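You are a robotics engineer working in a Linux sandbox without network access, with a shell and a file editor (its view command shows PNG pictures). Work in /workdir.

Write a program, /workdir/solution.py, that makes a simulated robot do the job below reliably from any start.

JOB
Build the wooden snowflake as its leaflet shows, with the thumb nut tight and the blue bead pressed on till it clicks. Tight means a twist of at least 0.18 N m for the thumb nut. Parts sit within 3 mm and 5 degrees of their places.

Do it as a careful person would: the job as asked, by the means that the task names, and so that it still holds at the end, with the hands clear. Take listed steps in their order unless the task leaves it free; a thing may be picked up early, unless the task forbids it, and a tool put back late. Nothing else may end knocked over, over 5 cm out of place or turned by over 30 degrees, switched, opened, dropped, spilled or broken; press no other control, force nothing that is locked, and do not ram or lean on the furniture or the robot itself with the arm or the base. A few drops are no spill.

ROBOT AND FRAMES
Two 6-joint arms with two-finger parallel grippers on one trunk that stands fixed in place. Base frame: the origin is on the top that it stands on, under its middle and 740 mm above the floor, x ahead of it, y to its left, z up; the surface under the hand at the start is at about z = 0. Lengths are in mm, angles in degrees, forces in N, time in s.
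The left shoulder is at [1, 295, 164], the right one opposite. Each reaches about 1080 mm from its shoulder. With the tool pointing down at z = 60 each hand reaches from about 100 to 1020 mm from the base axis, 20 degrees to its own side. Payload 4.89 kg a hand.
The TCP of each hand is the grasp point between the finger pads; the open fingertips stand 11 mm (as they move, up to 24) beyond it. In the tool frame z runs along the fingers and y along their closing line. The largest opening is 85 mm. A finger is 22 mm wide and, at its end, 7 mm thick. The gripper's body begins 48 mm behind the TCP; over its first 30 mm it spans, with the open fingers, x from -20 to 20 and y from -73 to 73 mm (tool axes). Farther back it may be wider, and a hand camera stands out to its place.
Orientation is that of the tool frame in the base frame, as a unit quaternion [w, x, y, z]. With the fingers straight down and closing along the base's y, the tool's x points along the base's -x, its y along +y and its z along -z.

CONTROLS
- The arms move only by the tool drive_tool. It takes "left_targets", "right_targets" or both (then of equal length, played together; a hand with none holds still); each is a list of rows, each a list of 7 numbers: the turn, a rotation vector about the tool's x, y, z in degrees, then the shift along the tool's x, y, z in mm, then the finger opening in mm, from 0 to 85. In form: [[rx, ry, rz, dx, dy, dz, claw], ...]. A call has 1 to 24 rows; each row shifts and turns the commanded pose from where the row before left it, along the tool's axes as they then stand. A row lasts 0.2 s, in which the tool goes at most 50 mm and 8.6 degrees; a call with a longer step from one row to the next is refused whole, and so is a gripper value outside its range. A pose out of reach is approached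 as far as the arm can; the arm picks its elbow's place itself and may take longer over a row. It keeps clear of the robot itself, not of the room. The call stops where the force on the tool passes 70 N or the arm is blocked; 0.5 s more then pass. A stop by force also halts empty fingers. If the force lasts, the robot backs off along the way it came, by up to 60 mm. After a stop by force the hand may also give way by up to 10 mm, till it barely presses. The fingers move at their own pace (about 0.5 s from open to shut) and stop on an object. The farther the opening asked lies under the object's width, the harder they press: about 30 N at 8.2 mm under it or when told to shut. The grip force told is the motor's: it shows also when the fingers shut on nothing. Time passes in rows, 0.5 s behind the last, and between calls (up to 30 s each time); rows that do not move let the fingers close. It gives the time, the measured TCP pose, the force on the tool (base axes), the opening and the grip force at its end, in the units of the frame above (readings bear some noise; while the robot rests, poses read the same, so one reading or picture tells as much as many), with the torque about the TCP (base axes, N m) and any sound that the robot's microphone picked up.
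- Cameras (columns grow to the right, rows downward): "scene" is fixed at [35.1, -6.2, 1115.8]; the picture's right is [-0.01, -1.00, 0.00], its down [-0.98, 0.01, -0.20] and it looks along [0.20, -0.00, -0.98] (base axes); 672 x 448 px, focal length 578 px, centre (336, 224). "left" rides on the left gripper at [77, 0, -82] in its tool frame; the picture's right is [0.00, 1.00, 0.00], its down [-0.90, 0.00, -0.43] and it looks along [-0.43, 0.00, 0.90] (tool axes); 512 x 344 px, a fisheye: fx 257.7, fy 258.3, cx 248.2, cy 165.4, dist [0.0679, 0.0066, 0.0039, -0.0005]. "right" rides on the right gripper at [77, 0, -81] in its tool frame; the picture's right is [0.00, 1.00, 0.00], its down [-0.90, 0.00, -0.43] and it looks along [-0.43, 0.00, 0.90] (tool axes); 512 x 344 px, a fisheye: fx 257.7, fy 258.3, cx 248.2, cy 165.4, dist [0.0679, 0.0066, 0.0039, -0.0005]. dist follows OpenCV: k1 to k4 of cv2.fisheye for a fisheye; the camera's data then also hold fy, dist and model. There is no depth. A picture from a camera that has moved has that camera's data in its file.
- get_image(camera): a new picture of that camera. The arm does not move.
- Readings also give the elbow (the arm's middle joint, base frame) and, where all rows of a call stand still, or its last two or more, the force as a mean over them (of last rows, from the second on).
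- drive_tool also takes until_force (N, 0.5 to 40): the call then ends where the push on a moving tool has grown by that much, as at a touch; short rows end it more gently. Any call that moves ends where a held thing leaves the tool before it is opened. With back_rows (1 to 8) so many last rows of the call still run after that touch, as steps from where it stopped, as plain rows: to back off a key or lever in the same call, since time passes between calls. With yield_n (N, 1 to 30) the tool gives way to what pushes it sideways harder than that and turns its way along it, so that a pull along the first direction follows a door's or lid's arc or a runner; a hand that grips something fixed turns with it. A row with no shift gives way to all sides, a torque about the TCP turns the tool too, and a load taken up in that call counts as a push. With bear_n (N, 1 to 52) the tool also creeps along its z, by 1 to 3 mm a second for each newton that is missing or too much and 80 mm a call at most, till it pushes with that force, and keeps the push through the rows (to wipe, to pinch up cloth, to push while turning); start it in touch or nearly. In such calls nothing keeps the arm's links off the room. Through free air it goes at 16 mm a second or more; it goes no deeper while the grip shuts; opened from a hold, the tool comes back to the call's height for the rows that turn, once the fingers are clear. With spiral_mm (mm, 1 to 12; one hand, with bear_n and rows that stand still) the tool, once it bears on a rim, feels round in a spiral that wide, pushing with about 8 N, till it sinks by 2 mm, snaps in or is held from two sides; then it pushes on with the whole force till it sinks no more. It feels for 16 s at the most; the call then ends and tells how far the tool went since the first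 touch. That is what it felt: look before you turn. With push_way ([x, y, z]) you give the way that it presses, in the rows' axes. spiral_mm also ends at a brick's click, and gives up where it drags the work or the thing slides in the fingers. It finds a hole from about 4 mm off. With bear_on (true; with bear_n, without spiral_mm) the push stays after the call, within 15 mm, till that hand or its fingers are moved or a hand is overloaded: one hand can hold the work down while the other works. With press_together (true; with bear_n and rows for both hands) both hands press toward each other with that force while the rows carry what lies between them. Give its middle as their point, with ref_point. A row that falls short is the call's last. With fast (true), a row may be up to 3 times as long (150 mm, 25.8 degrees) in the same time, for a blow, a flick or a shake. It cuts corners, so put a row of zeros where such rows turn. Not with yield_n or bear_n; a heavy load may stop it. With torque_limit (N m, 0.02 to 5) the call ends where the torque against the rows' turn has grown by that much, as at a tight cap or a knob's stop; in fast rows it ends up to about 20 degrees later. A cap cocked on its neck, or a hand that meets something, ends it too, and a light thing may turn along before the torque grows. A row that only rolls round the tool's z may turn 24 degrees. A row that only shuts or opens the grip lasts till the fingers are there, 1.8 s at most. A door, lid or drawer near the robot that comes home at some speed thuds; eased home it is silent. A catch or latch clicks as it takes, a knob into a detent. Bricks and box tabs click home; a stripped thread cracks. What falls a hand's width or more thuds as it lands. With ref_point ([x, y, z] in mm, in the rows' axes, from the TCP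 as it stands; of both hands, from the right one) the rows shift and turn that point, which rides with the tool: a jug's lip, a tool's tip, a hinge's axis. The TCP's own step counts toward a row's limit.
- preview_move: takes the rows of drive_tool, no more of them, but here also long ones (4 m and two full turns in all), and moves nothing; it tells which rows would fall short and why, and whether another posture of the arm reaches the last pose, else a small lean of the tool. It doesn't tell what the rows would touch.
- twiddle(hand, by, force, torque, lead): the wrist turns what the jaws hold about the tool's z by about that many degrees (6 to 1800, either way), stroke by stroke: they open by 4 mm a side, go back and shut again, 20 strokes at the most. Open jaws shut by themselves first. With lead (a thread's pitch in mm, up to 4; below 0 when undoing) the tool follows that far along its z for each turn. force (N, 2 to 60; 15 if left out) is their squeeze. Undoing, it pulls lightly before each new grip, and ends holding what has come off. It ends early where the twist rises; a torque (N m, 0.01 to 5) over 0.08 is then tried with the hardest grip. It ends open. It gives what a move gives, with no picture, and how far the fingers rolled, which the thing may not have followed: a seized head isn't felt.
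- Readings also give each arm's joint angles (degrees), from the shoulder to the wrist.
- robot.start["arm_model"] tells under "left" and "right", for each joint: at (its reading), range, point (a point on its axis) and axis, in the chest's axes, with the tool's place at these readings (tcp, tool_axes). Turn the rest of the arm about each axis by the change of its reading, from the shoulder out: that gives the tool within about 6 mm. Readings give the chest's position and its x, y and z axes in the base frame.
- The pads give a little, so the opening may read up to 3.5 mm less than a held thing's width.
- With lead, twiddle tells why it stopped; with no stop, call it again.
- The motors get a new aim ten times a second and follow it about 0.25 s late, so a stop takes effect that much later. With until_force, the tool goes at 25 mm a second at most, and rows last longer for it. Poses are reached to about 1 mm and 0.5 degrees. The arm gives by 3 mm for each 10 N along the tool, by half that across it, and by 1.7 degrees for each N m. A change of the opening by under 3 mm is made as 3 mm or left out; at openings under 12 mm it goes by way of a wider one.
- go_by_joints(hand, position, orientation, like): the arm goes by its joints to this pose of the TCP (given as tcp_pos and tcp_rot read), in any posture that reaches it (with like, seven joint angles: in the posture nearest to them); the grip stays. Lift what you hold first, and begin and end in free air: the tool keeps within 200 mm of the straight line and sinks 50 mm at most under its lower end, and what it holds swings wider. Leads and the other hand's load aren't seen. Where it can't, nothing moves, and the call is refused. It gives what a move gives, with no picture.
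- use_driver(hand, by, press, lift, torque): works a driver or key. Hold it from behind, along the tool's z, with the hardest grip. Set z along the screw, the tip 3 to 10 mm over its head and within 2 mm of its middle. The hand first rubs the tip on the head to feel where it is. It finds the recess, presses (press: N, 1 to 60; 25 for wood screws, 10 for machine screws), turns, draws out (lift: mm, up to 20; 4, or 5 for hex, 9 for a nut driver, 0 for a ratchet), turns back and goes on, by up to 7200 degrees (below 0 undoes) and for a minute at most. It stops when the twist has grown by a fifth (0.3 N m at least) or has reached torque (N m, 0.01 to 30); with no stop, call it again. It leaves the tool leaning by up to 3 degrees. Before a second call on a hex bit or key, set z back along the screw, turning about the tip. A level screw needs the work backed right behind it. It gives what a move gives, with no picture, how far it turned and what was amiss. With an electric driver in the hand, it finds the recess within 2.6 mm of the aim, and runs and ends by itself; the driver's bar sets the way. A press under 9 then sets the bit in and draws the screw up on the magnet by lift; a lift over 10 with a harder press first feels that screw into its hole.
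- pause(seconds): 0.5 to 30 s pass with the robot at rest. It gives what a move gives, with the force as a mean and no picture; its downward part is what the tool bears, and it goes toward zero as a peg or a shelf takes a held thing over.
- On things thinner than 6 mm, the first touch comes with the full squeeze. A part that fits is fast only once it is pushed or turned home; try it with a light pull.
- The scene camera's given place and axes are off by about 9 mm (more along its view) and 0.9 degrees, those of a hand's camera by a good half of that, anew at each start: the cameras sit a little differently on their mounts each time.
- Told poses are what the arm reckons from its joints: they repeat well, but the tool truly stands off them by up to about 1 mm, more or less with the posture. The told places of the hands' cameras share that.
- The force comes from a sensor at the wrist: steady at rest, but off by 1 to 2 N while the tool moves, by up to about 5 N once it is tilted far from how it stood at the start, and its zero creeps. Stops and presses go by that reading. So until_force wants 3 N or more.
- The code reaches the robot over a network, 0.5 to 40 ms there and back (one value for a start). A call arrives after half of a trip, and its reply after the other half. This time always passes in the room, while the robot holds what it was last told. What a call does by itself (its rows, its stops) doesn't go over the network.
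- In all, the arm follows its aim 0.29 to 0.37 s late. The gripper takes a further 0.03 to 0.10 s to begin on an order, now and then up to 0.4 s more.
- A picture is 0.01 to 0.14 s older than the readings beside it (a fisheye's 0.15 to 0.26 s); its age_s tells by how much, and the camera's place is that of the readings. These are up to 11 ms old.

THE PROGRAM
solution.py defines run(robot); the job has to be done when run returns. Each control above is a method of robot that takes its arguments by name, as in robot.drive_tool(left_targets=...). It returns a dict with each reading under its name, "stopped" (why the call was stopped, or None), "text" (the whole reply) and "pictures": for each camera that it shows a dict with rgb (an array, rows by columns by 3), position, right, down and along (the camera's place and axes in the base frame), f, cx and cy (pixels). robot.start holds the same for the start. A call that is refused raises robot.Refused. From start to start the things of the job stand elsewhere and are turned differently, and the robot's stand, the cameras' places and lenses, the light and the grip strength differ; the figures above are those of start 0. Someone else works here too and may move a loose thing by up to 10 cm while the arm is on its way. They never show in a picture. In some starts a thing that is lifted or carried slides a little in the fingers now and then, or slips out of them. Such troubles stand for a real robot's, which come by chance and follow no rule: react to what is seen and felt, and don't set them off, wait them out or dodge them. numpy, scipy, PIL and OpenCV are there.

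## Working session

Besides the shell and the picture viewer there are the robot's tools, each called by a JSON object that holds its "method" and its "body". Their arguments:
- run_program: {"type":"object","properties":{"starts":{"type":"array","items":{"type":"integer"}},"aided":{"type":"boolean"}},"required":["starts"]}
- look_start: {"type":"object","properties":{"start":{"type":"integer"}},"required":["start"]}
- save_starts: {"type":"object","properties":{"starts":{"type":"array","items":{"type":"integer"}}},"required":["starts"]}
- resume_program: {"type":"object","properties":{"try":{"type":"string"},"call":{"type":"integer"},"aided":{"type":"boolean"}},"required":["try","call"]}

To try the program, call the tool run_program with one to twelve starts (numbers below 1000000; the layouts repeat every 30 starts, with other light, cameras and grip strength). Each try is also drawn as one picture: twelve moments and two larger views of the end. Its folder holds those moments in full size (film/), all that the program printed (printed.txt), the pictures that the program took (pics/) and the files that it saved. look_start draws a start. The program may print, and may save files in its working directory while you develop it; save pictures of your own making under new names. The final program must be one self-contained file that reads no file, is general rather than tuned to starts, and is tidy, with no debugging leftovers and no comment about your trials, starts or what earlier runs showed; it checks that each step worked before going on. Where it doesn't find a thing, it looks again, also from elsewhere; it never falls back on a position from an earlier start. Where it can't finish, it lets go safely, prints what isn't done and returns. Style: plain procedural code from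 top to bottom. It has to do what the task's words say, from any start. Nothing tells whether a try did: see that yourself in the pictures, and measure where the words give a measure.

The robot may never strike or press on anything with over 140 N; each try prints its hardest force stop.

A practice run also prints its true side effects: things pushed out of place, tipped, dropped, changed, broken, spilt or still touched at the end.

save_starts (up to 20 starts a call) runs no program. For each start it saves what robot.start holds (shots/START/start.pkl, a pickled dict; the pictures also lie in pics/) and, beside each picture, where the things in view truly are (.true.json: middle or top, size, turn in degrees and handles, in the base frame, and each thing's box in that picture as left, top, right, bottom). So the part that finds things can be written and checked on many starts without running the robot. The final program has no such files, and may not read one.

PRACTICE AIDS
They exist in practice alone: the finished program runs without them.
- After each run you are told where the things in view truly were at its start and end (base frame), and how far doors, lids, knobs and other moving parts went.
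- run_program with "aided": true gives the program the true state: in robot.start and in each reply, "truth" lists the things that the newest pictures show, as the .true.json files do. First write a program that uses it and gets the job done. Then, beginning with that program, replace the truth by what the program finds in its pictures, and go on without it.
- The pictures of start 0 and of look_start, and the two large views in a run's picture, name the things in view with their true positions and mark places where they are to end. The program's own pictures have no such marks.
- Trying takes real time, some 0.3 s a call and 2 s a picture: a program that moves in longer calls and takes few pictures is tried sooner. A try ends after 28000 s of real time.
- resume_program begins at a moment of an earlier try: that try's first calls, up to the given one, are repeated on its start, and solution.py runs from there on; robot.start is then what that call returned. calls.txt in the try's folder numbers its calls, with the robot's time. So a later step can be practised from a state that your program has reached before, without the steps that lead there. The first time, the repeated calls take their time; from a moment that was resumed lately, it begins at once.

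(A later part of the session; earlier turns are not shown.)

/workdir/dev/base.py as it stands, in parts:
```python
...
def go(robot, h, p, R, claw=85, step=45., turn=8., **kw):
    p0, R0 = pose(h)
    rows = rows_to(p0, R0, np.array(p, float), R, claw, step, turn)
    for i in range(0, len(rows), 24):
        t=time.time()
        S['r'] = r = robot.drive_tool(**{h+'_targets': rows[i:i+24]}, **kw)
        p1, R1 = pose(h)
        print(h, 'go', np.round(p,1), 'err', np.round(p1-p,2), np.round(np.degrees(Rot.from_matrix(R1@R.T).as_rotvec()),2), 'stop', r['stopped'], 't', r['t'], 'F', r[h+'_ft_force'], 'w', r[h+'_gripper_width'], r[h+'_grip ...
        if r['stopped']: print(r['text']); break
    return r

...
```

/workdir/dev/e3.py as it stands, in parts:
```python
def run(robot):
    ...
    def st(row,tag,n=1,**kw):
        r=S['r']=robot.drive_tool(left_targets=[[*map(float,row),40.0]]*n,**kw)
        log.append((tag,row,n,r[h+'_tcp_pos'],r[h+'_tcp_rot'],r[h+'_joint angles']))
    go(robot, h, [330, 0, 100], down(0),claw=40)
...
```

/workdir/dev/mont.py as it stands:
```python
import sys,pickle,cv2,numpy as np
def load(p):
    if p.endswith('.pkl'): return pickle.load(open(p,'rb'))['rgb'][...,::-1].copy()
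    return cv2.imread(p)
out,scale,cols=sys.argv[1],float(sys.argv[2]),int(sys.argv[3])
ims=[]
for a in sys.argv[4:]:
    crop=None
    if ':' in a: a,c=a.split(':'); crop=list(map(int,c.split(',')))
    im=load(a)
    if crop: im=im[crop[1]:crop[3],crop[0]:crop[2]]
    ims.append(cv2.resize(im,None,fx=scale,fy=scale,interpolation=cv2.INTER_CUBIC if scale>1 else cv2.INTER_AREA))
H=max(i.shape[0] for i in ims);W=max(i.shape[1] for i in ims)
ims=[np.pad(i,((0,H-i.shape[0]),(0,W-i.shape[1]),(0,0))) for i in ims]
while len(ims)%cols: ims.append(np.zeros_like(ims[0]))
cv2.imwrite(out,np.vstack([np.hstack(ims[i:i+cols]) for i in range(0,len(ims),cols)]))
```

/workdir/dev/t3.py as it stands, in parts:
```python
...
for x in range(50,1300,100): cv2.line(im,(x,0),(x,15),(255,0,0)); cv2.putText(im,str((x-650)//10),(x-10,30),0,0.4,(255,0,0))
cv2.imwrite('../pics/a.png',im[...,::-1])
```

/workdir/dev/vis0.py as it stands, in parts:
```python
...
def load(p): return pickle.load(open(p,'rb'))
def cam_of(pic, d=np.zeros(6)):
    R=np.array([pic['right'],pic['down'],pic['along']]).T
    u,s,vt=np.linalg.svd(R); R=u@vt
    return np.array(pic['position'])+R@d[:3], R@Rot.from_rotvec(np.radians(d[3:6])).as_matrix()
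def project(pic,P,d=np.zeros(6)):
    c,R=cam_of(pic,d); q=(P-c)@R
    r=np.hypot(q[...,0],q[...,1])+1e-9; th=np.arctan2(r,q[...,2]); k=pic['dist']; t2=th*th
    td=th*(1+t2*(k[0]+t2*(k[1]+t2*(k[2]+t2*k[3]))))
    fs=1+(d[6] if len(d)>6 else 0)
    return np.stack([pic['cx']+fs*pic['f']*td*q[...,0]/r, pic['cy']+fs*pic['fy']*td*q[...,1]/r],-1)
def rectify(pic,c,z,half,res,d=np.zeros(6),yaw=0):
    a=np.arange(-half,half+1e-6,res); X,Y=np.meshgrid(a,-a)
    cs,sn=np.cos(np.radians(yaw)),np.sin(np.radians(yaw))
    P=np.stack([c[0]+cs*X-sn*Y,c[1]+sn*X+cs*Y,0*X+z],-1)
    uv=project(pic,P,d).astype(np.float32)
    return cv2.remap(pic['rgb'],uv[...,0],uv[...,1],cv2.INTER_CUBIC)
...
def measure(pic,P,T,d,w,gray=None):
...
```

```bash
cd /workdir/dev; cat > t5.py <<'E'
from vis0 import *
import json,sys
def proj(pic,P):
    if 'dist' in pic: 
        c,R=cam_of(pic); q=(P-c)@R
        uv=project(pic,P); uv[q[...,2]<1]=-1; return uv
    c,R=cam_of(pic); q=(P-c)@R
    uv=np.stack([pic['cx']+pic['f']*q[...,0]/q[...,2],pic['cy']+pic['f']*q[...,1]/q[...,2]],-1); uv[q[...,2]<1]=-1
    return uv
res=5
X,Y=np.meshgrid(np.arange(1050,-250,-res),np.arange(950,-1150,-res),indexing='ij')
P=np.stack([X,Y,0*X],-1).astype(float)
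tiles=[]
for s in range(30):
    st=load(f'../shots/{s}/start.pkl'); out=np.zeros(X.shape+(3,),np.uint8); best=np.full(X.shape,-1e9)
    for c in ('scene','left','right'):
        pic=st['pictures'][c]; uv=proj(pic,P).astype(np.float32)
        im=cv2.remap(pic['rgb'],uv[...,0],uv[...,1],cv2.INTER_LINEAR)
        f=cv2.blur(im.astype(float),(5,5)); g=(f[...,1]-f[...,0]/2-f[...,2]/2)/(f.sum(2)+30)
        sc=np.where(im.sum(2)>0,(g>0.025)*1000+f.sum(2)/10,-1e8)
        m=sc>best; out[m]=im[m]; best=np.maximum(best,sc)
    def px(x,y): return int((950-y)/res),int((1050-x)/res)
    for y in (420,-420): cv2.circle(out,px(60,y),int(75/res),(255,0,0),1); cv2.circle(out,px(60,y),int(260/res),(255,0,0),1)
    for h in ('left','right'): cv2.circle(out,px(*st[h+'_tcp_pos'][:2]),3,(255,255,0),-1)
    cv2.putText(out,str(s),(5,20),0,0.7,(255,0,255),2)
    tiles.append(out)
sel=[0,1,2,4,9,10,11,12,13,17,20,24]
tiles=[tiles[i] for i in sel]
cv2.imwrite('../pics/a.png',np.vstack([np.hstack(tiles[i:i+3]) for i in range(0,12,3)])[...,::-1])
for s in range(30):
    T={tuple(t['centre']):t for c in ('scene','left','right') for t in json.load(open(f'../shots/{s}/pics/000_{c}.true.json'))['things']}
    Q=np.array(list(T))[:,:2]; hub=Q[0]
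    dl=np.linalg.norm(Q-[60,420],axis=1); dr=np.linalg.norm(Q-[60,-420],axis=1)
    print(s,'hub L/R',int(dl[0]),int(dr[0]),'nearL',[(int(a),int(b)) for a,b in zip(dl,dr) if a<270],'nearR',[(int(b),int(a)) for a,b in zip(dl,dr) if b<270],'min to hub',int(np.sort(np.linalg.norm(Q-hub,axis=1))[1]),'mast',int(np.linalg.norm(Q,axis=1).min()))
E
python3 t5.py
```

```text
0 hub L/R 355 534 nearL [(265, 735), (246, 877), (142, 742)] nearR [(152, 705), (228, 723)] min to hub 190 mast 225
1 hub L/R 571 391 nearL [(233, 634)] nearR [(240, 959), (176, 727), (260, 740), (225, 1043)] min to hub 102 mast 132
2 hub L/R 529 557 nearL [(242, 660), (148, 888), (174, 749)] nearR [(265, 932), (175, 798), (235, 637)] min to hub 143 mast 209
3 hub L/R 432 562 nearL [(157, 774), (228, 865), (235, 632), (221, 927)] nearR [(221, 804)] min to hub 131 mast 208
4 hub L/R 502 591 nearL [(256, 718), (166, 891), (157, 683)] nearR [] min to hub 126 mast 123
5 hub L/R 460 642 nearL [(265, 681), (164, 755), (239, 900)] nearR [(254, 736), (264, 847)] min to hub 151 mast 170
6 hub L/R 546 573 nearL [(267, 682), (189, 742), (147, 806)] nearR [(245, 638), (251, 733)] min to hub 143 mast 209
7 hub L/R 486 399 nearL [(241, 675), (249, 765), (170, 843)] nearR [(257, 808), (219, 906)] min to hub 139 mast 205
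8 hub L/R 505 406 nearL [(207, 712), (215, 799), (145, 886)] nearR [(133, 875)] min to hub 130 mast 242
9 hub L/R 591 422 nearL [(246, 712), (154, 698)] nearR [(167, 863), (230, 1001)] min to hub 134 mast 192
10 hub L/R 895 367 nearL [] nearR [(196, 647), (159, 875), (268, 685), (260, 787)] min to hub 118 mast 133
11 hub L/R 544 380 nearL [(257, 650), (152, 751)] nearR [(229, 975), (224, 735)] min to hub 145 mast 265
12 hub L/R 541 382 nearL [(218, 628)] nearR [(175, 686), (137, 946)] min to hub 149 mast 131
13 hub L/R 726 466 nearL [(221, 670)] nearR [(177, 733), (171, 957)] min to hub 123 mast 172
14 hub L/R 497 537 nearL [(154, 691), (239, 837)] nearR [] min to hub 119 mast 157
15 hub L/R 476 560 nearL [(242, 724), (225, 892)] nearR [(210, 634)] min to hub 145 mast 109
16 hub L/R 529 484 nearL [(203, 730), (154, 867)] nearR [(257, 838)] min to hub 141 mast 159
17 hub L/R 748 352 nearL [(202, 672)] nearR [(180, 733), (167, 836), (241, 941)] min to hub 97 mast 257
18 hub L/R 478 449 nearL [(156, 800)] nearR [(154, 828)] min to hub 122 mast 256
19 hub L/R 593 457 nearL [(215, 630), (185, 747)] nearR [(266, 800), (167, 842), (215, 662)] min to hub 141 mast 159
20 hub L/R 478 659 nearL [(212, 675), (176, 876), (231, 949), (147, 775)] nearR [(197, 874)] min to hub 165 mast 176
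21 hub L/R 389 595 nearL [(191, 889), (188, 734)] nearR [] min to hub 127 mast 141
22 hub L/R 565 456 nearL [(262, 884), (178, 669)] nearR [(115, 852), (246, 815)] min to hub 139 mast 125
23 hub L/R 563 455 nearL [(233, 805), (216, 872)] nearR [(123, 839), (211, 635)] min to hub 136 mast 164
24 hub L/R 746 298 nearL [(179, 692)] nearR [(141, 777), (174, 952)] min to hub 137 mast 205
25 hub L/R 517 561 nearL [(220, 692), (139, 831)] nearR [(215, 881), (255, 726)] min to hub 154 mast 131
26 hub L/R 393 562 nearL [(245, 701), (148, 867)] nearR [(203, 642), (259, 723)] min to hub 140 mast 212
27 hub L/R 527 385 nearL [(181, 680), (241, 774), (206, 907)] nearR [(257, 670), (251, 744), (125, 813)] min to hub 151 mast 203
28 hub L/R 550 497 nearL [(173, 674), (188, 793), (196, 887)] nearR [(142, 790), (251, 591), (201, 669), (260, 713)] min to hub 155 mast 164
29 hub L/R 520 576 nearL [(229, 738), (181, 799), (168, 871)] nearR [(242, 696)] min to hub 137 mast 219
```

View /workdir/pics/a.png

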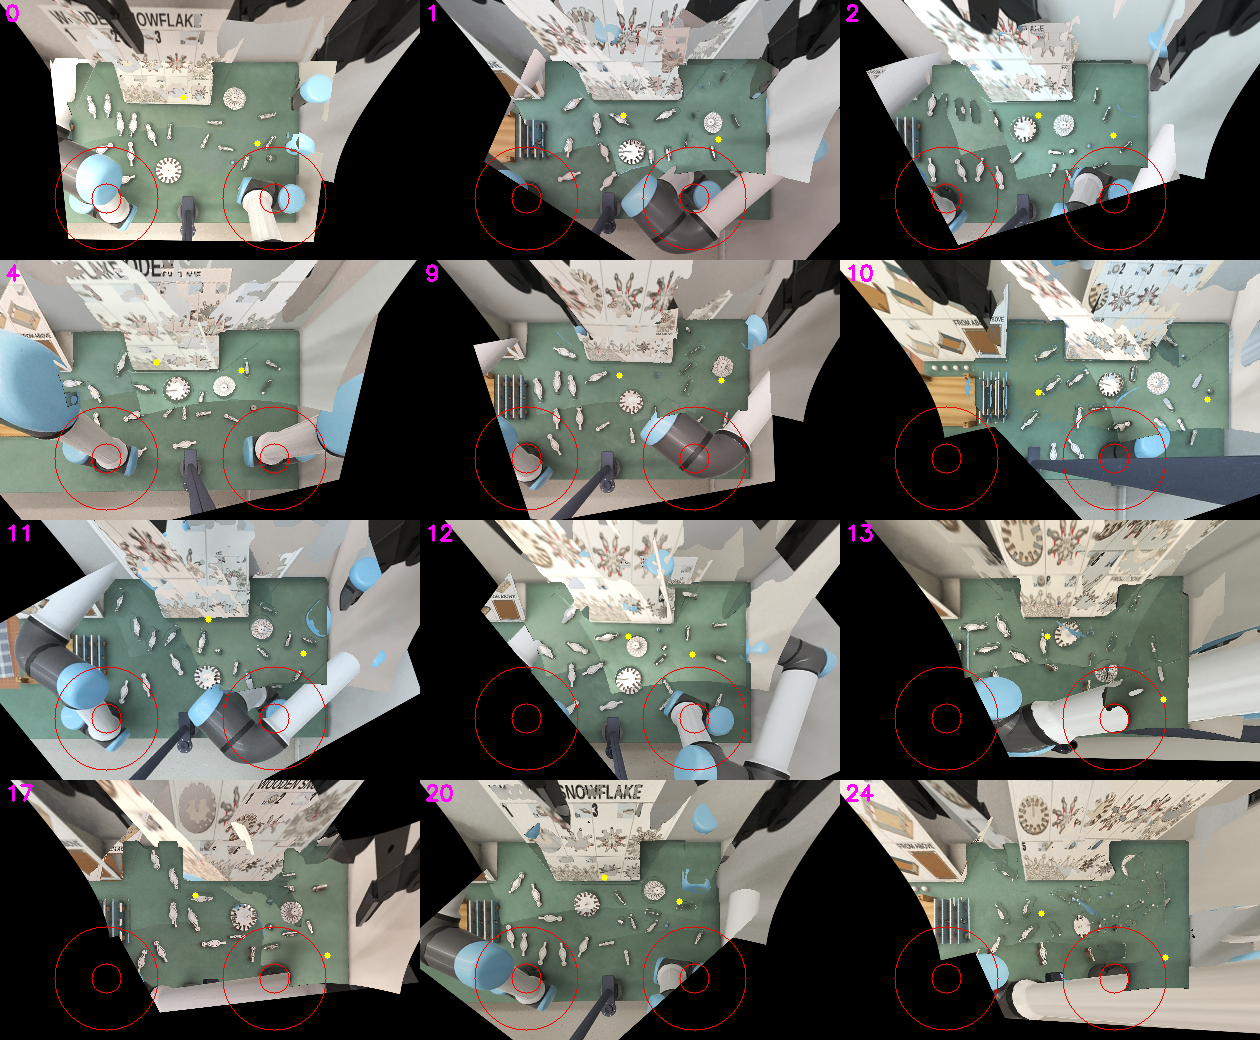

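```bash
cd /workdir/dev; cat >> vis0.py <<'E'
def proj(pic,P,d=np.zeros(6)):
    c,R=cam_of(pic,d); q=(P-c)@R
    if 'dist' in pic: uv=project(pic,P,d)
    else: uv=np.stack([pic['cx']+pic['f']*q[...,0]/q[...,2],pic['cy']+pic['f']*q[...,1]/q[...,2]],-1)
    uv[q[...,2]<1]=-1
    return uv
def ray(pic,uv,d=np.zeros(6)):
    c,R=cam_of(pic,d); x=(uv[0]-pic['cx'])/pic['f']; y=(uv[1]-pic['cy'])/pic.get('fy',pic['f'])
    if 'dist' in pic:
        x,y=cv2.fisheye.undistortPoints(np.array([[[x,y]]]),np.eye(3),np.array(pic['dist']))[0,0]
    v=R@[x,y,1]; return c,v/np.linalg.norm(v)
def hit(pic,uv,z,d=np.zeros(6)):
    c,v=ray(pic,uv,d); return c+v*(z-c[2])/v[2]
E
python3 mont.py ../pics/a.png 1.2 2 ../shots/26/pics/000_scene.png ../shots/1/pics/000_scene.png ../shots/3/pics/000_scene.png ../shots/22/pics/000_scene.png
```

```text
(no output)
```

View /workdir/pics/a.png

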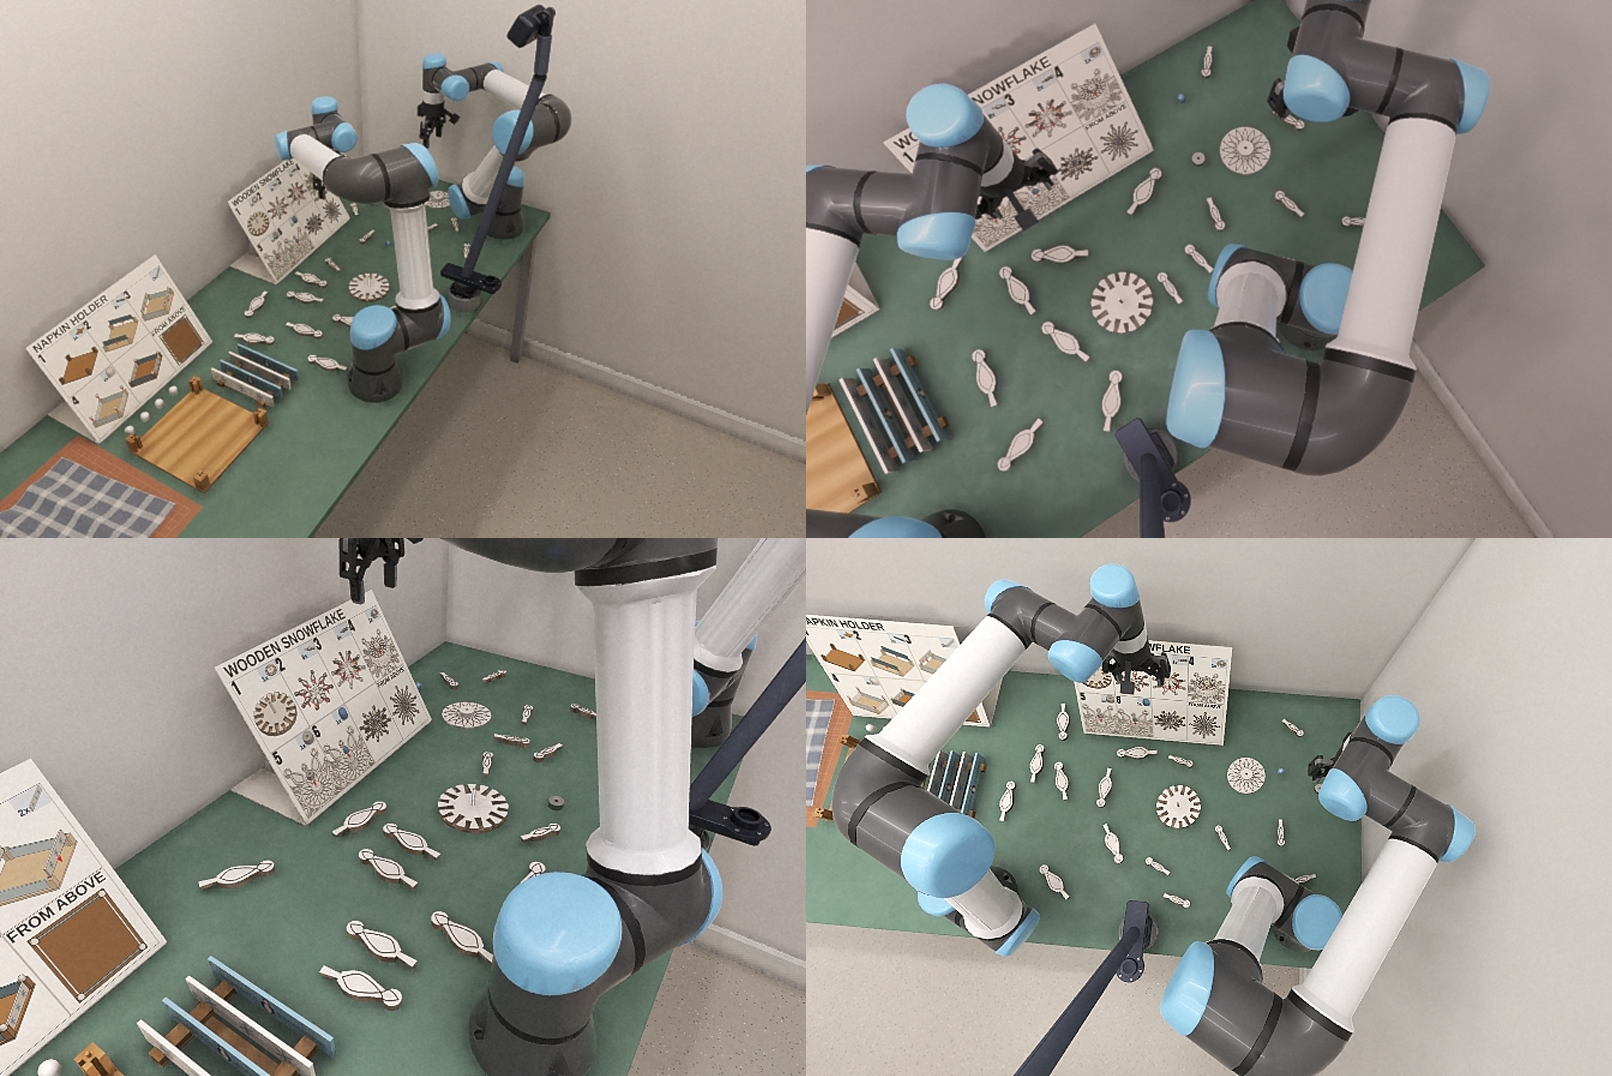

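```bash
cd /workdir/dev; cat > t6.py <<'E'
from vis0 import *
np.set_printoptions(precision=0,suppress=True)
def sc(s): return load(f'../shots/{s}/start.pkl')['pictures']['scene']
def plane(pic,uv,ax,val):
    c,v=ray(pic,uv); return c+v*(val-c[ax])/v[ax]
p=sc(26); k=1/1.2
print('26 corner',hit(p,(550*k,211*k),0),'floor',hit(p,(600*k,383*k),-740),hit(p,(800*k,455*k),-740),'back edge',hit(p,(228*k,268*k),0))
yw=hit(p,(700*k,419*k),-740)[1]; print(' room corner',plane(p,(356*k,20*k),1,yw),plane(p,(361*k,150*k),1,yw))
p=sc(1)
print('1 corner',hit(p,(678*k,265*k),0),'floor',hit(p,(599*k,377*k),-740),hit(p,(720*k,535*k),-740), 'back',hit(p,(430*k,10*k),0))
p=sc(22)
print('22 back right',hit(p,(554*k,160*k),0),'floor',hit(p,(496*k,450*k),-740))
yw=hit(p,(496*k,450*k),-740)[1]; print(' room corner',plane(p,(668*k,2*k),1,yw),plane(p,(600*k,100*k),1,yw))
print('leaflet bottom',hit(p,(276*k,196*k),0),hit(p,(418*k,207*k),0))
y=hit(p,(418*k,207*k),0)[1]; print('top right',plane(p,(426*k,108*k),1,y))
p=sc(3)
a=hit(p,(306*k,286*k),0); print('3 leaflet',a,hit(p,(432*k,186*k),0),'top',plane(p,(214*k,125*k),1,a[1]),'base back',hit(p,(230*k,245*k),0),'table corner',hit(p,(446*k,104*k),0))
print('other leaflet',hit(p,(167*k,403*k),0),'rack',hit(p,(211*k,420*k),60),hit(p,(333*k,497*k),60),hit(p,(333*k,523*k),15))
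print('mast', plane(p,(690*k,268*k),1,0), plane(p,(765*k,290*k),1,0))
p=sc(26)
print('mast26',plane(p,(445*k,270*k),1,0),plane(p,(498*k,288*k),1,0),plane(p,(464*k,300*k),1,0),plane(p,(472*k,268*k),1,0),plane(p,(541*k,78*k),1,0),plane(p,(525*k,25*k),1,0))
for s in (0,10):
    print(s,load(f'../shots/{s}/start.pkl')['arm_model']['right'])
E
python3 t6.py
```

```text
26 corner [   9. -659.    0.] floor [-304. -663. -740.] [-1065.  -693.  -740.] back edge [791. 211.   0.]
 room corner [ 854. -679.  548.] [ 854. -679.    7.]
1 corner [ -44. -797.    0.] floor [-253. -742. -740.] [-846. -764. -740.] back [ 763. -699.    0.]
22 back right [ 744. -584.    0.] floor [-191. -580. -740.]
 room corner [ 712. -580.  591.] [ 714. -580.  326.]
leaflet bottom [557. 254.   0.] [ 555. -176.    0.]
top right [ 609. -176.  396.]
3 leaflet [545. 266.   0.] [ 537. -145.    0.] top [701. 266. 265.] base back [747. 258.   0.] table corner [ 737. -542.    0.]
other leaflet [541. 569.   0.] rack [422. 576.  60.] [229. 569.  60.] [227. 577.  15.]
mast [-10.   0. 115.] [-112.    0.  121.]
mast26 [ 96.   0. 128.] [-79.   0. 131.] [27.  0. 40.] [  8.   0. 170.] [-134.    0.  786.] [-81.   0. 902.]
0 {'at': [-11.22, -34.25, 0.0, 126.55, 92.35, 90.01, -11.23], 'range': [[-170.0, 170.0], [-95.0, 112.0], [0.0, 0.0], [2.0, 164.0], [-66.0, 273.0], [-170.0, 170.0], [-175.0, 175.0]], 'point': [[60.0, -420.0, 0.0], [86.8, -284.6, 0.0], [86.8, -284.6, 0.0], [-173.3, -366.6, 351.3], [210.9, -442.8, 335.6], [235.6, -318.2, 335.6], [333.8, -337.7, 235.7]], 'axis': [[0.0, 0.0, 1.0], [0.1945, 0.9809, 0.0], [0.0, 0.0, 0.0], [0.1945, 0.9809, 0.0], [-0.1945, -0.9809, 0.0], [-0.9809, 0.1945, -0.0008], [0.0008, -0.0003, -1.0]], 'slides': [False, False, False, False, False, False, False], 'tcp': [333.9, -337.7, 93.6], 'tool_axes':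 [[-1.0, -0.0003, -0.0008], [-0.0003, 1.0, -0.0003], [0.0008, -0.0003, -1.0]]}
10 {'at': [-72.24, 6.38, 0.0, 92.27, 98.65, 89.98, -72.25], 'range': [[-170.0, 170.0], [-95.0, 112.0], [0.0, 0.0], [2.0, 164.0], [-66.0, 273.0], [-170.0, 170.0], [-175.0, 175.0]], 'point': [[60.0, -420.0, 0.0], [191.4, -377.9, 0.0], [191.4, -377.9, 0.0], [81.1, -462.8, 422.4], [199.3, -831.9, 363.5], [320.2, -793.2, 363.5], [350.8, -888.4, 263.5]], 'axis': [[0.0, 0.0, 1.0], [0.9523, 0.3051, 0.0], [0.0, 0.0, 0.0], [0.9523, 0.3051, 0.0], [-0.9523, -0.3051, 0.0], [-0.3051, 0.9523, 0.0], [0.0003, 0.0001, -1.0]], 'slides': [False, False, False, False, False, False, False], 'tcp': [350.8, -888.4, 121.4], 'tool_axes': [[-1.0, -0.0002, -0.0003], [-0.0002, 1.0, 0.0001], [0.0003, 0.0001, -1.0]]}
```

```bash
cd /workdir/dev; cat > t7.py <<'E'
from vis0 import *
np.set_printoptions(precision=2,suppress=True,linewidth=170)
D='../runs/005_start0/'
def circ(r,z,n=72,inward=False):
    a=np.linspace(0,2*np.pi,n,endpoint=False); s=-1 if inward else 1
    return np.c_[r*np.cos(a),r*np.sin(a),0*a+z],s*np.c_[-np.sin(a),np.cos(a),0*a]
pics=[load(D+f'c{k}.pkl') for k in range(6)]
def seg(p,lo=0):
    f=p['rgb'].astype(float); g=(f[...,1]-f[...,0]/2-f[...,2]/2)/(f.sum(2)+30)
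    m=((g<0.015)&(f.mean(2)>130)).astype(np.uint8); m=cv2.morphologyEx(m,cv2.MORPH_CLOSE,np.ones((5,5)))
    return m
c0=np.mean([hit(p,max(zip(*cv2.connectedComponentsWithStats(seg(p))[2:]),key=lambda e:e[0][4]*(e[0][4]<40000)*(abs(e[1][0]-250)<80))[1],3) for p in pics],0); print(c0)
v=np.r_[c0[:2],3,52,np.zeros(6)]
for w in (14,8,4,3,2.5):
    P,T=circ(v[3],v[2]); obs=[measure(p,P+[*v[:2],0],T,v[4:],w) for p in pics]
    def f(v):
        P,T=circ(v[3],v[2])
        return np.concatenate([(((m-project(p,P+[*v[:2],0],v[4:]))*n).sum(1)-0.25)[ok] for p,(m,n,ok) in zip(pics,obs)]+[v[4:7]/10,v[7:]/1,[(v[2]-4)]])
    r=least_squares(f,v,loss='soft_l1',f_scale=0.3); v=r.x; print(v,np.median(abs(r.fun)))
d=v[4:]
rows=[]
for z in (16,20,24):
    rows.append(np.hstack([rectify(pics[k],v[:2],z,24,0.2,d) for k in (0,2,4)]+[rectify(load(D+f'n{k}.pkl'),(262,-407),z-8,24,0.2,d) for k in (0,1,3)]))
rows.append(np.hstack([rectify(load(D+f'b{k}.pkl'),(243,-222),10,24,0.2,d) for k in (0,1,2,3,4,5)]))
cv2.imwrite('../pics/a.png',np.vstack(rows)[...,::-1])
E
python3 t7.py
```

```text
[ 561.06 -233.41    3.  ]
[ 561.94 -229.56    4.     54.79   -0.36    3.54    5.69    0.2     0.62    0.42] 0.2074188622113614
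[ 561.98 -229.49    3.97   54.89    0.09    3.39    5.88    0.14    0.46    0.39] 0.11113030637735527
[ 561.99 -229.49    3.98   54.89    0.1     3.43    5.91    0.15    0.46    0.4 ] 0.10383395496133796
[ 561.99 -229.49    3.98   54.88    0.09    3.45    5.92    0.16    0.46    0.4 ] 0.10233595876092857
[ 561.99 -229.49    3.98   54.88    0.08    3.46    5.92    0.17    0.46    0.4 ] 0.10333581283070438
```

View /workdir/pics/a.png

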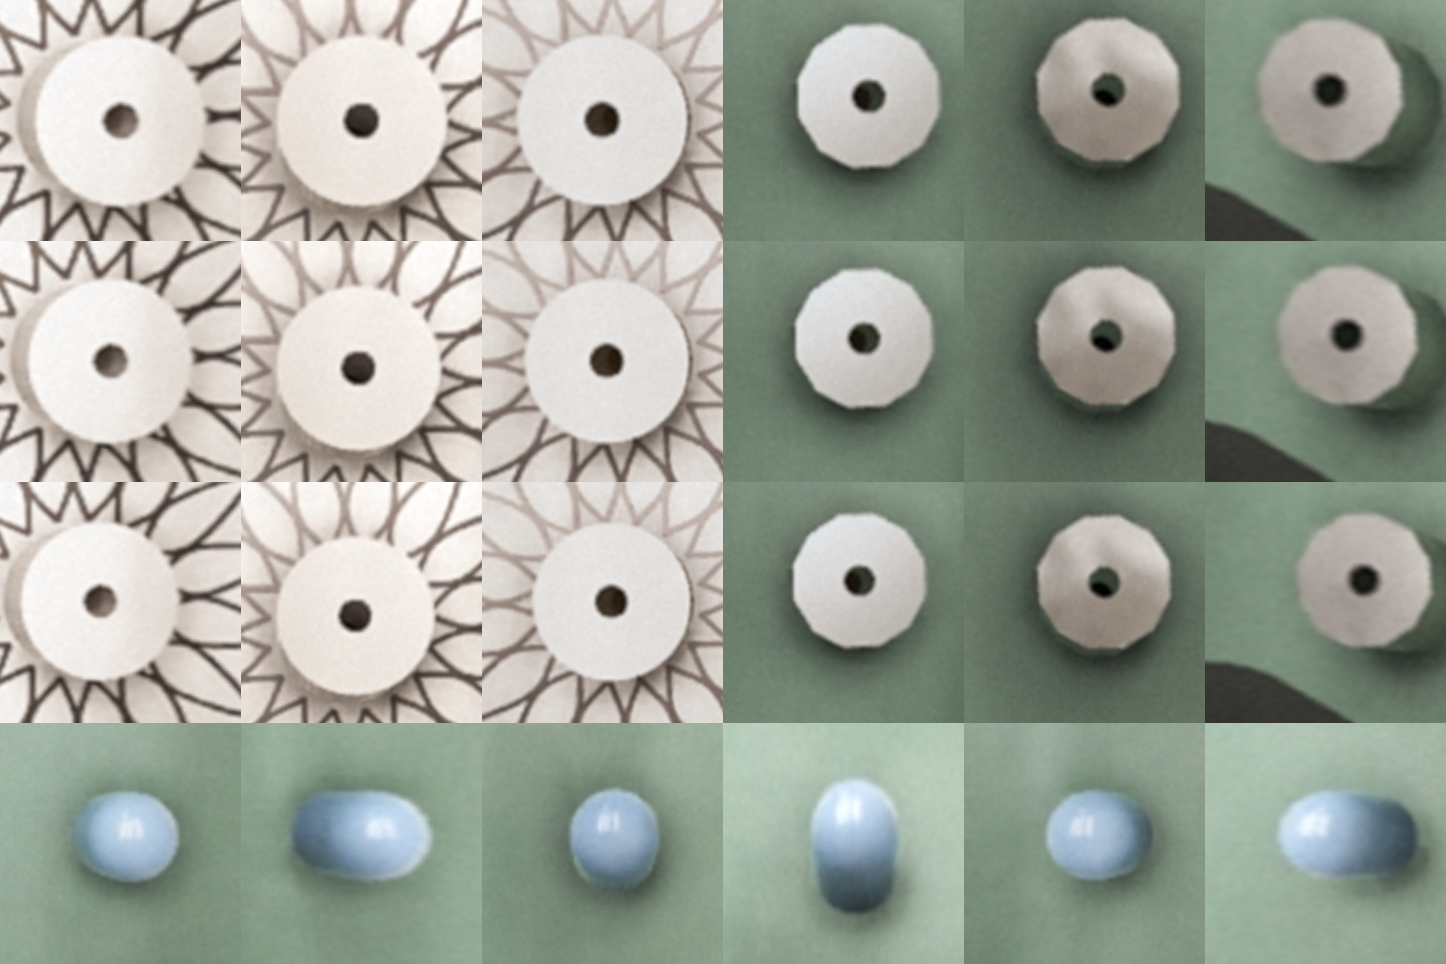

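```bash
cd /workdir; cat > dev/base.py <<'E'
import time, pickle
import numpy as np, cv2
from scipy.spatial.transform import Rotation as Rot
np.set_printoptions(precision=2,suppress=True,linewidth=170)
def quat_R(q):
    return Rot.from_quat([q[1], q[2], q[3], q[0]]).as_matrix()
def down(yaw, tilt=0.0):
    return Rot.from_euler('z', yaw, degrees=True).as_matrix() @ np.diag([-1., 1., -1.]) @ Rot.from_euler('y', tilt, degrees=True).as_matrix()
S = {}
def pose(h):
    return np.array(S['r'][h+'_tcp_pos'], float), quat_R(S['r'][h+'_tcp_rot'])
def init(robot):
    S['r']=robot.start; S['robot']=robot
    for h in ('left','right'): S[h]=pose(h); S[h+'w']=85.
def show(h, tag=''):
    r=S['r']; p,R=pose(h)
    print(tag, r['t'], p, Rot.from_matrix(R@np.diag([-1,1,-1])).as_euler('xyz',degrees=True).round(1), 'F', r[h+'_ft_force'], 'M', r[h+'_moment'], 'w', r[h+'_gripper_width'], r[h+'_gripper_force'], [l[:230] for l in r['text'].split('\n') if not l.startswith(('left_','right_','chest','t:','left j','right j'))])
def go(h, p, R=None, claw=None, step=45., turn=8., tag=None, **kw):
    p0,R0=S[h]; p=np.array(p,float); R=R0 if R is None else R
    if claw is not None: S[h+'w']=float(claw)
    rv = Rot.from_matrix(R0.T @ R).as_rotvec()
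    n = max(1, int(np.ceil(max(np.linalg.norm(p-p0)/step, np.degrees(np.linalg.norm(rv))/turn))))
    rows = []; Q = R0
    for i in range(n):
        rows.append([*map(float,np.degrees(rv/n)), *map(float,Q.T @ (p-p0)/n), S[h+'w']]); Q = Q @ Rot.from_rotvec(rv/n).as_matrix()
    S[h]=(p,R)
    for i in range(0, len(rows), 24):
        S['r'] = r = S['robot'].drive_tool(**{h+'_targets': rows[i:i+24]}, **kw)
        if r['stopped']:
            q=pose(h)[0]; u=(p-p0)/(np.linalg.norm(p-p0)+1e-9); S[h]=(p0+u*(u@(q-p0)),R); tag=tag or 'STOP'; break
    if tag: show(h,tag)
    return r
def rel(h,d,**kw): return go(h,S[h][0]+d,**kw)
def fine(h,p,R,**kw):
    go(h,p,R,**kw)
    for i in range(2):
        e=np.array(p)-pose(h)[0]
        if np.abs(e).max()<0.6: break
        rel(h,np.round(e*(np.abs(e)>0.6)))
def drive(h, rows, tag='', **kw):
    S['r'] = S['robot'].drive_tool(**{h+'_targets': [[float(v) for v in r] for r in rows]}, **kw); show(h, tag); return S['r']
def pause(s=0.5):
    S['r'] = S['robot'].pause(seconds=s); return S['r']
def snap(h, name):
    pause(); r = S['robot'].get_image(camera=h); pic = dict(r['pictures'][h])
    pic['tcp'] = S['r'].get(h+'_tcp_pos'); pic['rot'] = S['r'].get(h+'_tcp_rot'); pic['truth']=r.get('truth'); pic['w']=S['r'][h+'_gripper_width']
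    pickle.dump(pic, open(name+'.pkl', 'wb')); return pic
def u(a): return np.array([np.cos(np.radians(a)),np.sin(np.radians(a)),0])
E
cat > dev/e4.py <<'E'
def run(robot):
    init(robot); h='left'; Z=np.array([0,0,1.])
    hub=np.array([203.8,95.34,0])
    for name,c,yaw,gx,w,r0,pa in (('L',[285.03,280.66,0],2.96,-5.8,35.5,93.7,27.26),('S',[393.92,91.84,0],179.17,27.5,19.7,81.4,4.76)):
        g=np.array(c)+gx*u(yaw)
        if name=='S': go(h,g+90*Z,down(-80)); yaw=-170; g=np.array(c)+gx*u(179.17); yaw=179.17-360
        go(h,g+90*Z,down(yaw),claw=w+12,tag='over')
        zt=25.2 if name=='L' else 26.2
        fine(h,g+zt*Z,down(yaw),tag='at'); snap(h,name+'pre')
        rel(h,0*Z,claw=w-9,tag='grip'); pause(); show(h); snap(h,name+'grip')
        off=pose(h)[0]-g-zt*Z; offl=np.array([off@u(yaw),off@u(yaw+90)]); print('off',offl)
        rel(h,20*Z,tag='lift'); snap(h,name+'lift')
        if name=='S': go(h,S[h][0],down(-90))
        t=hub+(r0+gx+0.7+offl[0])*u(pa)+offl[1]*u(pa+90)
        go(h,t+30*u(pa)+(zt+18)*Z,down(pa)); snap(h,name+'hover')
        for k,lat in enumerate((2.0,1.2,0.6,0)):
            fine(h,t+lat*u(pa+90)+(zt+12)*Z,down(pa),step=10); e=pose(h)[0]-t
            print('lat',lat,'true',e@u(pa),e@u(pa+90))
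            for j in range(4): rel(h,-2*Z,tag=' dn')
            snap(h,f'{name}in{k}')
            if k<3: rel(h,10*Z,step=4); snap(h,f'{name}up{k}')
        for j in range(3): rel(h,-2*Z,tag=' dn')
        snap(h,name+'seat')
        rel(h,0*Z,claw=w+5,tag='open'); rel(h,30*Z); p=snap(h,name+'done')
        print([ (t['name'],t['centre'],t['yaw'],t['tilt']) for t in p['truth'] if np.linalg.norm(np.array(t['centre'])-hub)<120])
        rel(h,40*Z)
E
cat dev/base.py dev/e4.py > solution.py
```

```text
(no output)
```

{"method": "run_program", "body": {"starts": [0], "aided": true}}

```text
start 0: the program ran to its end; ended at 115 s after 131 calls; force stops 0; side effects: none; picture: runs/007_start0/film.png
truly, at the start (base frame, mm): snowflake hub middle [204.0, 95.0, 25.0], turned 72.0 degrees; long snowflake arm middle [285.0, 280.0, 6.0], turned 3.0 degrees; short snowflake arm middle [126.0, -282.0, 6.0], turned 117.0 degrees; long snowflake arm middle [378.0, 181.0, 6.0], turned 25.0 degrees; short snowflake arm middle [439.0, -131.0, 6.0], turned -92.0 degrees; long snowflake arm middle [306.0, 422.0, 6.0], turned -63.0 degrees; short snowflake arm middle [241.0, -280.0, 6.0], turned -22.0 degrees; long snowflake arm middle [157.0, 316.0, 6.0], turned 109.0 degrees; short snowflake arm middle [339.0, -398.0, 6.0], turned 145.0 degrees; long snowflake arm middle [429.0, 273.0, 6.0], turned -7.0 degrees; short snowflake arm middle [348.0, -84.0, 6.0], turned 153.0 degrees; long snowflake arm middle [432.0, 337.0, 6.0], turned 5.0 degrees; short snowflake arm middle [394.0, 92.0, 6.0], turned 179.0 degrees; long snowflake arm middle [521.0, 399.0, 6.0], turned 1.0 degrees; short snowflake arm middle [312.0, -183.0, 6.0], turned 80.0 degrees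; long snowflake arm middle [514.0, 476.0, 6.0], turned 16.0 degrees
truly, at the end (base frame, mm): snowflake hub middle [203.0, 95.0, 25.0], turned 73.0 degrees; long snowflake arm middle [286.0, 139.0, 13.0], turned 27.0 degrees; short snowflake arm middle [126.0, -282.0, 6.0], turned 117.0 degrees; long snowflake arm middle [384.0, 180.0, 6.0], turned 18.0 degrees; short snowflake arm middle [439.0, -131.0, 6.0], turned -92.0 degrees; long snowflake arm middle [306.0, 422.0, 6.0], turned -63.0 degrees; short snowflake arm middle [241.0, -280.0, 6.0], turned -22.0 degrees; long snowflake arm middle [157.0, 316.0, 6.0], turned 109.0 degrees; short snowflake arm middle [339.0, -398.0, 6.0], turned 145.0 degrees; long snowflake arm middle [429.0, 273.0, 6.0], turned -7.0 degrees; short snowflake arm middle [348.0, -84.0, 6.0], turned 153.0 degrees; long snowflake arm middle [432.0, 337.0, 6.0], turned 5.0 degrees; short snowflake arm middle [285.0, 102.0, 6.0], turned 4.0 degrees; long snowflake arm middle [521.0, 399.0, 6.0], turned 1.0 degrees; short snowflake arm middle [312.0, -183.0, 6.0], turned 80.0 degrees; long snowflake arm middle [514.0, 476.0, 6.0], turned 16.0 degrees
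6.3 [366.   92.8  46.4] [ -0.1   0.2 179. ] F [-0.1, -0.4, -0.5] M [0.06, -0.02, -0.01] w 19.5 30.2 []
lat 2.0 true -0.20208259209722257 2.0178324246842725
 dn 76.9 [312.9 105.9  35.8] [0.  0.3 4.6] F [0.5, -0.4, 0.0] M [0.07, 0.03, -0.01] w 19.5 29.8 []
 dn 77.8 [313.  106.   34.8] [0.  0.3 4.6] F [0.2, -0.5, 0.1] M [0.08, 0.01, 0.02] w 19.5 30.1 []
 dn 78.8 [312.9 106.   32.6] [0.  0.  4.6] F [-0.1, -0.3, 1.7] M [0.06, 0.13, 0.01] w 19.5 29.6 []
 dn 79.6 [313.1 106.6  30.6] [0.  0.  4.6] F [-0.1, -0.7, 1.9] M [0.08, 0.06, 0.02] w 19.5 29.2 []
lat 1.2 true -0.32663233747601883 1.7271653282903396
 dn 84.7 [312.7 105.8  35.7] [-0.  -0.1  4.6] F [0.5, -0.1, 0.1] M [0.01, 0.06, 0.02] w 19.5 29.1 []
 dn 85.6 [312.7 105.9  34.1] [-0.  -0.1  4.6] F [-0.2, -0.4, 0.1] M [0.06, -0.04, 0.02] w 19.5 30.0 []
 dn 86.5 [312.9 105.6  32.2] [-0.  -0.2  4.6] F [0.4, 0.0, -0.1] M [0.0, 0.04, 0.01] w 19.5 30.1 []
 dn 87.4 [312.9 105.7  30.3] [-0.  -0.1  4.6] F [0.2, -0.2, 1.4] M [0.05, 0.06, 0.03] w 19.5 29.4 []
lat 0.6 true -0.09405273890173962 0.9050298587191428
 dn 94.2 [313.2 105.   35.9] [-0.  -0.1  4.6] F [0.1, -0.5, -0.3] M [0.05, 0.01, -0.01] w 19.5 29.9 []
 dn 95.1 [313.2 104.8  33.9] [-0.  -0.1  4.6] F [-0.1, 0.0, -0.1] M [-0.01, -0.02, 0.0] w 19.5 30.2 []
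 dn 96.0 [313.4 105.   32.1] [-0.  -0.2  4.6] F [-0.3, -0.1, 0.1] M [0.02, -0.06, 0.01] w 19.5 30.1 []
 dn 96.8 [313.3 105.1  30.3] [-0.  -0.1  4.6] F [-0.1, -0.4, 1.1] M [0.05, 0.02, 0.03] w 19.5 29.7 []
lat 0 true 0.5288490595225148 -0.0499535702050445
 dn 103.7 [313.9 104.2  36.4] [-0.  -0.1  4.6] F [0.3, -0.4, -0.1] M [0.06, 0.02, 0.01] w 19.5 29.7 []
 dn 104.6 [313.7 104.2  35.4] [-0.  -0.1  4.6] F [0.6, -0.2, -0.1] M [0.03, 0.07, 0.02] w 19.5 29.8 []
 dn 105.5 [314.  104.4  33.4] [-0.  -0.2  4.6] F [0.7, -0.1, -0.2] M [0.03, 0.07, 0.01] w 19.5 30.0 []
 dn 106.3 [313.9 104.2  31.3] [-0.  -0.2  4.6] F [0.2, 0.0, -0.1] M [0.01, 0.02, 0.01] w 19.5 29.6 []
 dn 108.2 [314.1 103.9  29.4] [-0.  -0.1  4.6] F [0.1, -0.6, 0.2] M [0.04, 0.04, 0.05] w 19.5 29.6 []
 dn 109.1 [313.8 104.   27.5] [0.  0.  4.7] F [-0.2, -0.6, 0.7] M [0.0, 0.04, 0.03] w 19.5 29.8 []
 dn 110.0 [313.8 103.9  27.2] [-0.  -0.2  4.6] F [-1.0, 0.1, 5.5] M [0.04, 0.01, 0.03] w 19.5 29.4 []
open 112.5 [313.9 103.9  27.2] [-0.  -0.2  4.6] F [-0.1, -0.3, 0.0] M [0.04, -0.03, 0.02] w 25.1 0.1 []
[('snowflake hub', [203.0, 95.0, 25.0], 73.0, 0), ('long snowflake arm', [286.0, 139.0, 13.0], 27.0, 7), ('short snowflake arm', [285.0, 102.0, 6.0], 4.0, 0)]
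```

```bash
cd /workdir; d=$(ls -d runs/* | tail -1); head -32 $d/printed.txt | cut -c1-170; cd $d; c=150,0,350,290; python3 ../../dev/mont.py ../../pics/a.png 1.3 6 Lgrip.pkl:$c Lhover.pkl:$c Lin0.pkl:$c Lin2.pkl:$c Lseat.pkl:$c Ldone.pkl:$c Sgrip.pkl:$c Shover.pkl:$c Sin0.pkl:$c Sin2.pkl:$c Sseat.pkl:$c Sdone.pkl:$c
```

```text
over 2.7 [279.  280.4  90. ] [-0.  -0.3  2.6] F [-0.2, 0.0, 0.3] M [0.01, -0.05, -0.02] w 47.2 0.2 []
at 3.8 [279.3 280.3  25.7] [ 0.2 -0.1  2.6] F [0.7, 0.3, 0.1] M [-0.06, 0.09, 0.02] w 47.2 0.0 []
grip 6.5 [279.4 280.3  25.7] [ 0.2 -0.2  2.6] F [0.6, 0.3, 0.5] M [-0.05, 0.1, 0.03] w 35.6 29.7 []
 7.6 [279.4 280.3  25.7] [ 0.2 -0.2  2.6] F [0.8, 0.7, -0.2] M [-0.11, 0.11, 0.02] w 35.6 29.6 []
off [ 0.16 -0.07]
lift 9.5 [279.2 280.5  45.9] [ 0.2 -0.2  2.6] F [0.0, 0.2, -0.2] M [-0.04, 0.01, -0.02] w 35.6 29.6 []
lat 2.0 true 0.34400386219512097 2.485465701372194
 dn 15.4 [281.6 138.1  35.9] [-0.2  0.1 27.1] F [-0.7, -0.6, 1.7] M [0.08, -0.05, -0.01] w 35.6 29.6 []
 dn 16.3 [281.4 138.2  34.5] [-0.2  0.1 27.1] F [-0.7, -0.2, 2.2] M [0.05, -0.01, -0.02] w 35.6 29.3 []
 dn 17.1 [281.5 138.2  34. ] [-0.1  0.2 27.1] F [-1.0, 0.7, 8.0] M [0.04, 0.15, -0.04] w 35.6 29.4 []
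 dn 18.0 [281.6 138.1  34. ] [-0.1  0.2 27.1] F [-2.3, 1.3, 12.3] M [0.07, 0.15, -0.04] w 35.6 29.8 []
lat 1.2 true -0.20563102289041463 1.418741044725948
 dn 23.1 [281.9 136.9  35.3] [-0.2  0.2 27.1] F [0.6, -0.4, 0.3] M [0.06, 0.03, -0.01] w 35.6 29.9 []
 dn 24.0 [281.7 137.1  34.5] [-0.2  0.2 27.1] F [-0.4, -0.2, 3.0] M [0.01, 0.06, 0.0] w 35.6 29.3 []
 dn 24.9 [281.8 137.   34.1] [-0.1  0.2 27.1] F [-1.1, 0.4, 8.3] M [0.11, 0.17, 0.0] w 35.6 29.3 []
 dn 25.8 [281.8 136.9  34.1] [-0.1  0.2 27.1] F [-2.2, 1.5, 12.4] M [0.06, 0.15, -0.01] w 35.6 29.5 []
lat 0.6 true -0.34303974416178873 1.1520598805644058
 dn 30.9 [281.9 136.8  35.3] [-0.2  0.2 27.1] F [0.2, 0.1, 0.7] M [-0.01, 0.02, 0.02] w 35.6 29.7 []
 dn 31.7 [282.  136.6  34.1] [-0.2  0.3 27.1] F [0.1, -0.1, 3.3] M [0.01, 0.15, 0.01] w 35.6 29.3 []
 dn 32.6 [282.  136.6  33.9] [-0.1  0.2 27.1] F [-0.6, 0.6, 6.1] M [0.03, 0.16, 0.0] w 35.6 29.6 []
 dn 33.5 [282.  136.5  33.9] [-0.1  0.2 27.1] F [-2.2, 1.6, 12.6] M [0.04, 0.17, 0.0] w 35.6 29.4 []
lat 0 true 0.1309592131021987 -0.32960303268973684
 dn 39.5 [283.  135.7  35.3] [-0.2  0.2 27.1] F [0.3, 0.0, 1.0] M [0.0, 0.05, 0.0] w 35.6 29.7 []
 dn 40.3 [283.  135.5  33.3] [-0.2  0.2 27.1] F [0.4, 0.0, 1.2] M [0.03, 0.0, 0.01] w 35.6 29.6 []
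 dn 41.2 [282.1 135.6  31.7] [-0.2  0.1 27.1] F [0.8, -0.2, 1.5] M [0.06, -0.08, 0.0] w 35.6 29.5 []
 dn 42.1 [282.  135.6  30.3] [-0.2  0.1 27.1] F [0.2, -0.3, 1.8] M [0.05, -0.04, 0.0] w 35.6 29.3 []
 dn 44.0 [282.  135.6  30. ] [-0.2  0.1 27.1] F [-0.8, 0.6, 6.0] M [0.04, 0.02, 0.01] w 35.6 29.5 []
 dn 44.9 [282.1 135.6  30. ] [-0.1  0.1 27.1] F [-2.1, 1.4, 12.8] M [0.07, 0.09, 0.02] w 35.6 29.4 []
 dn 45.7 [282.2 135.5  30. ] [-0.1  0.1 27.1] F [-3.7, 1.9, 18.4] M [0.13, 0.1, 0.02] w 35.6 29.5 []
open 48.3 [282.2 135.4  30. ] [-0.2  0.1 27.1] F [0.4, 0.2, -0.2] M [-0.03, 0.05, 0.01] w 40.3 0.0 []
[('snowflake hub', [204.0, 95.0, 25.0], 73.0, 0), ('long snowflake arm', [287.0, 138.0, 13.0], 27.0, 7)]
over 57.8 [366.5  92.4  90.3] [ -0.1   0.2 178.9] F [0.4, 0.0, -0.2] M [-0.01, 0.06, 0.01] w 32.3 0.1 []
```

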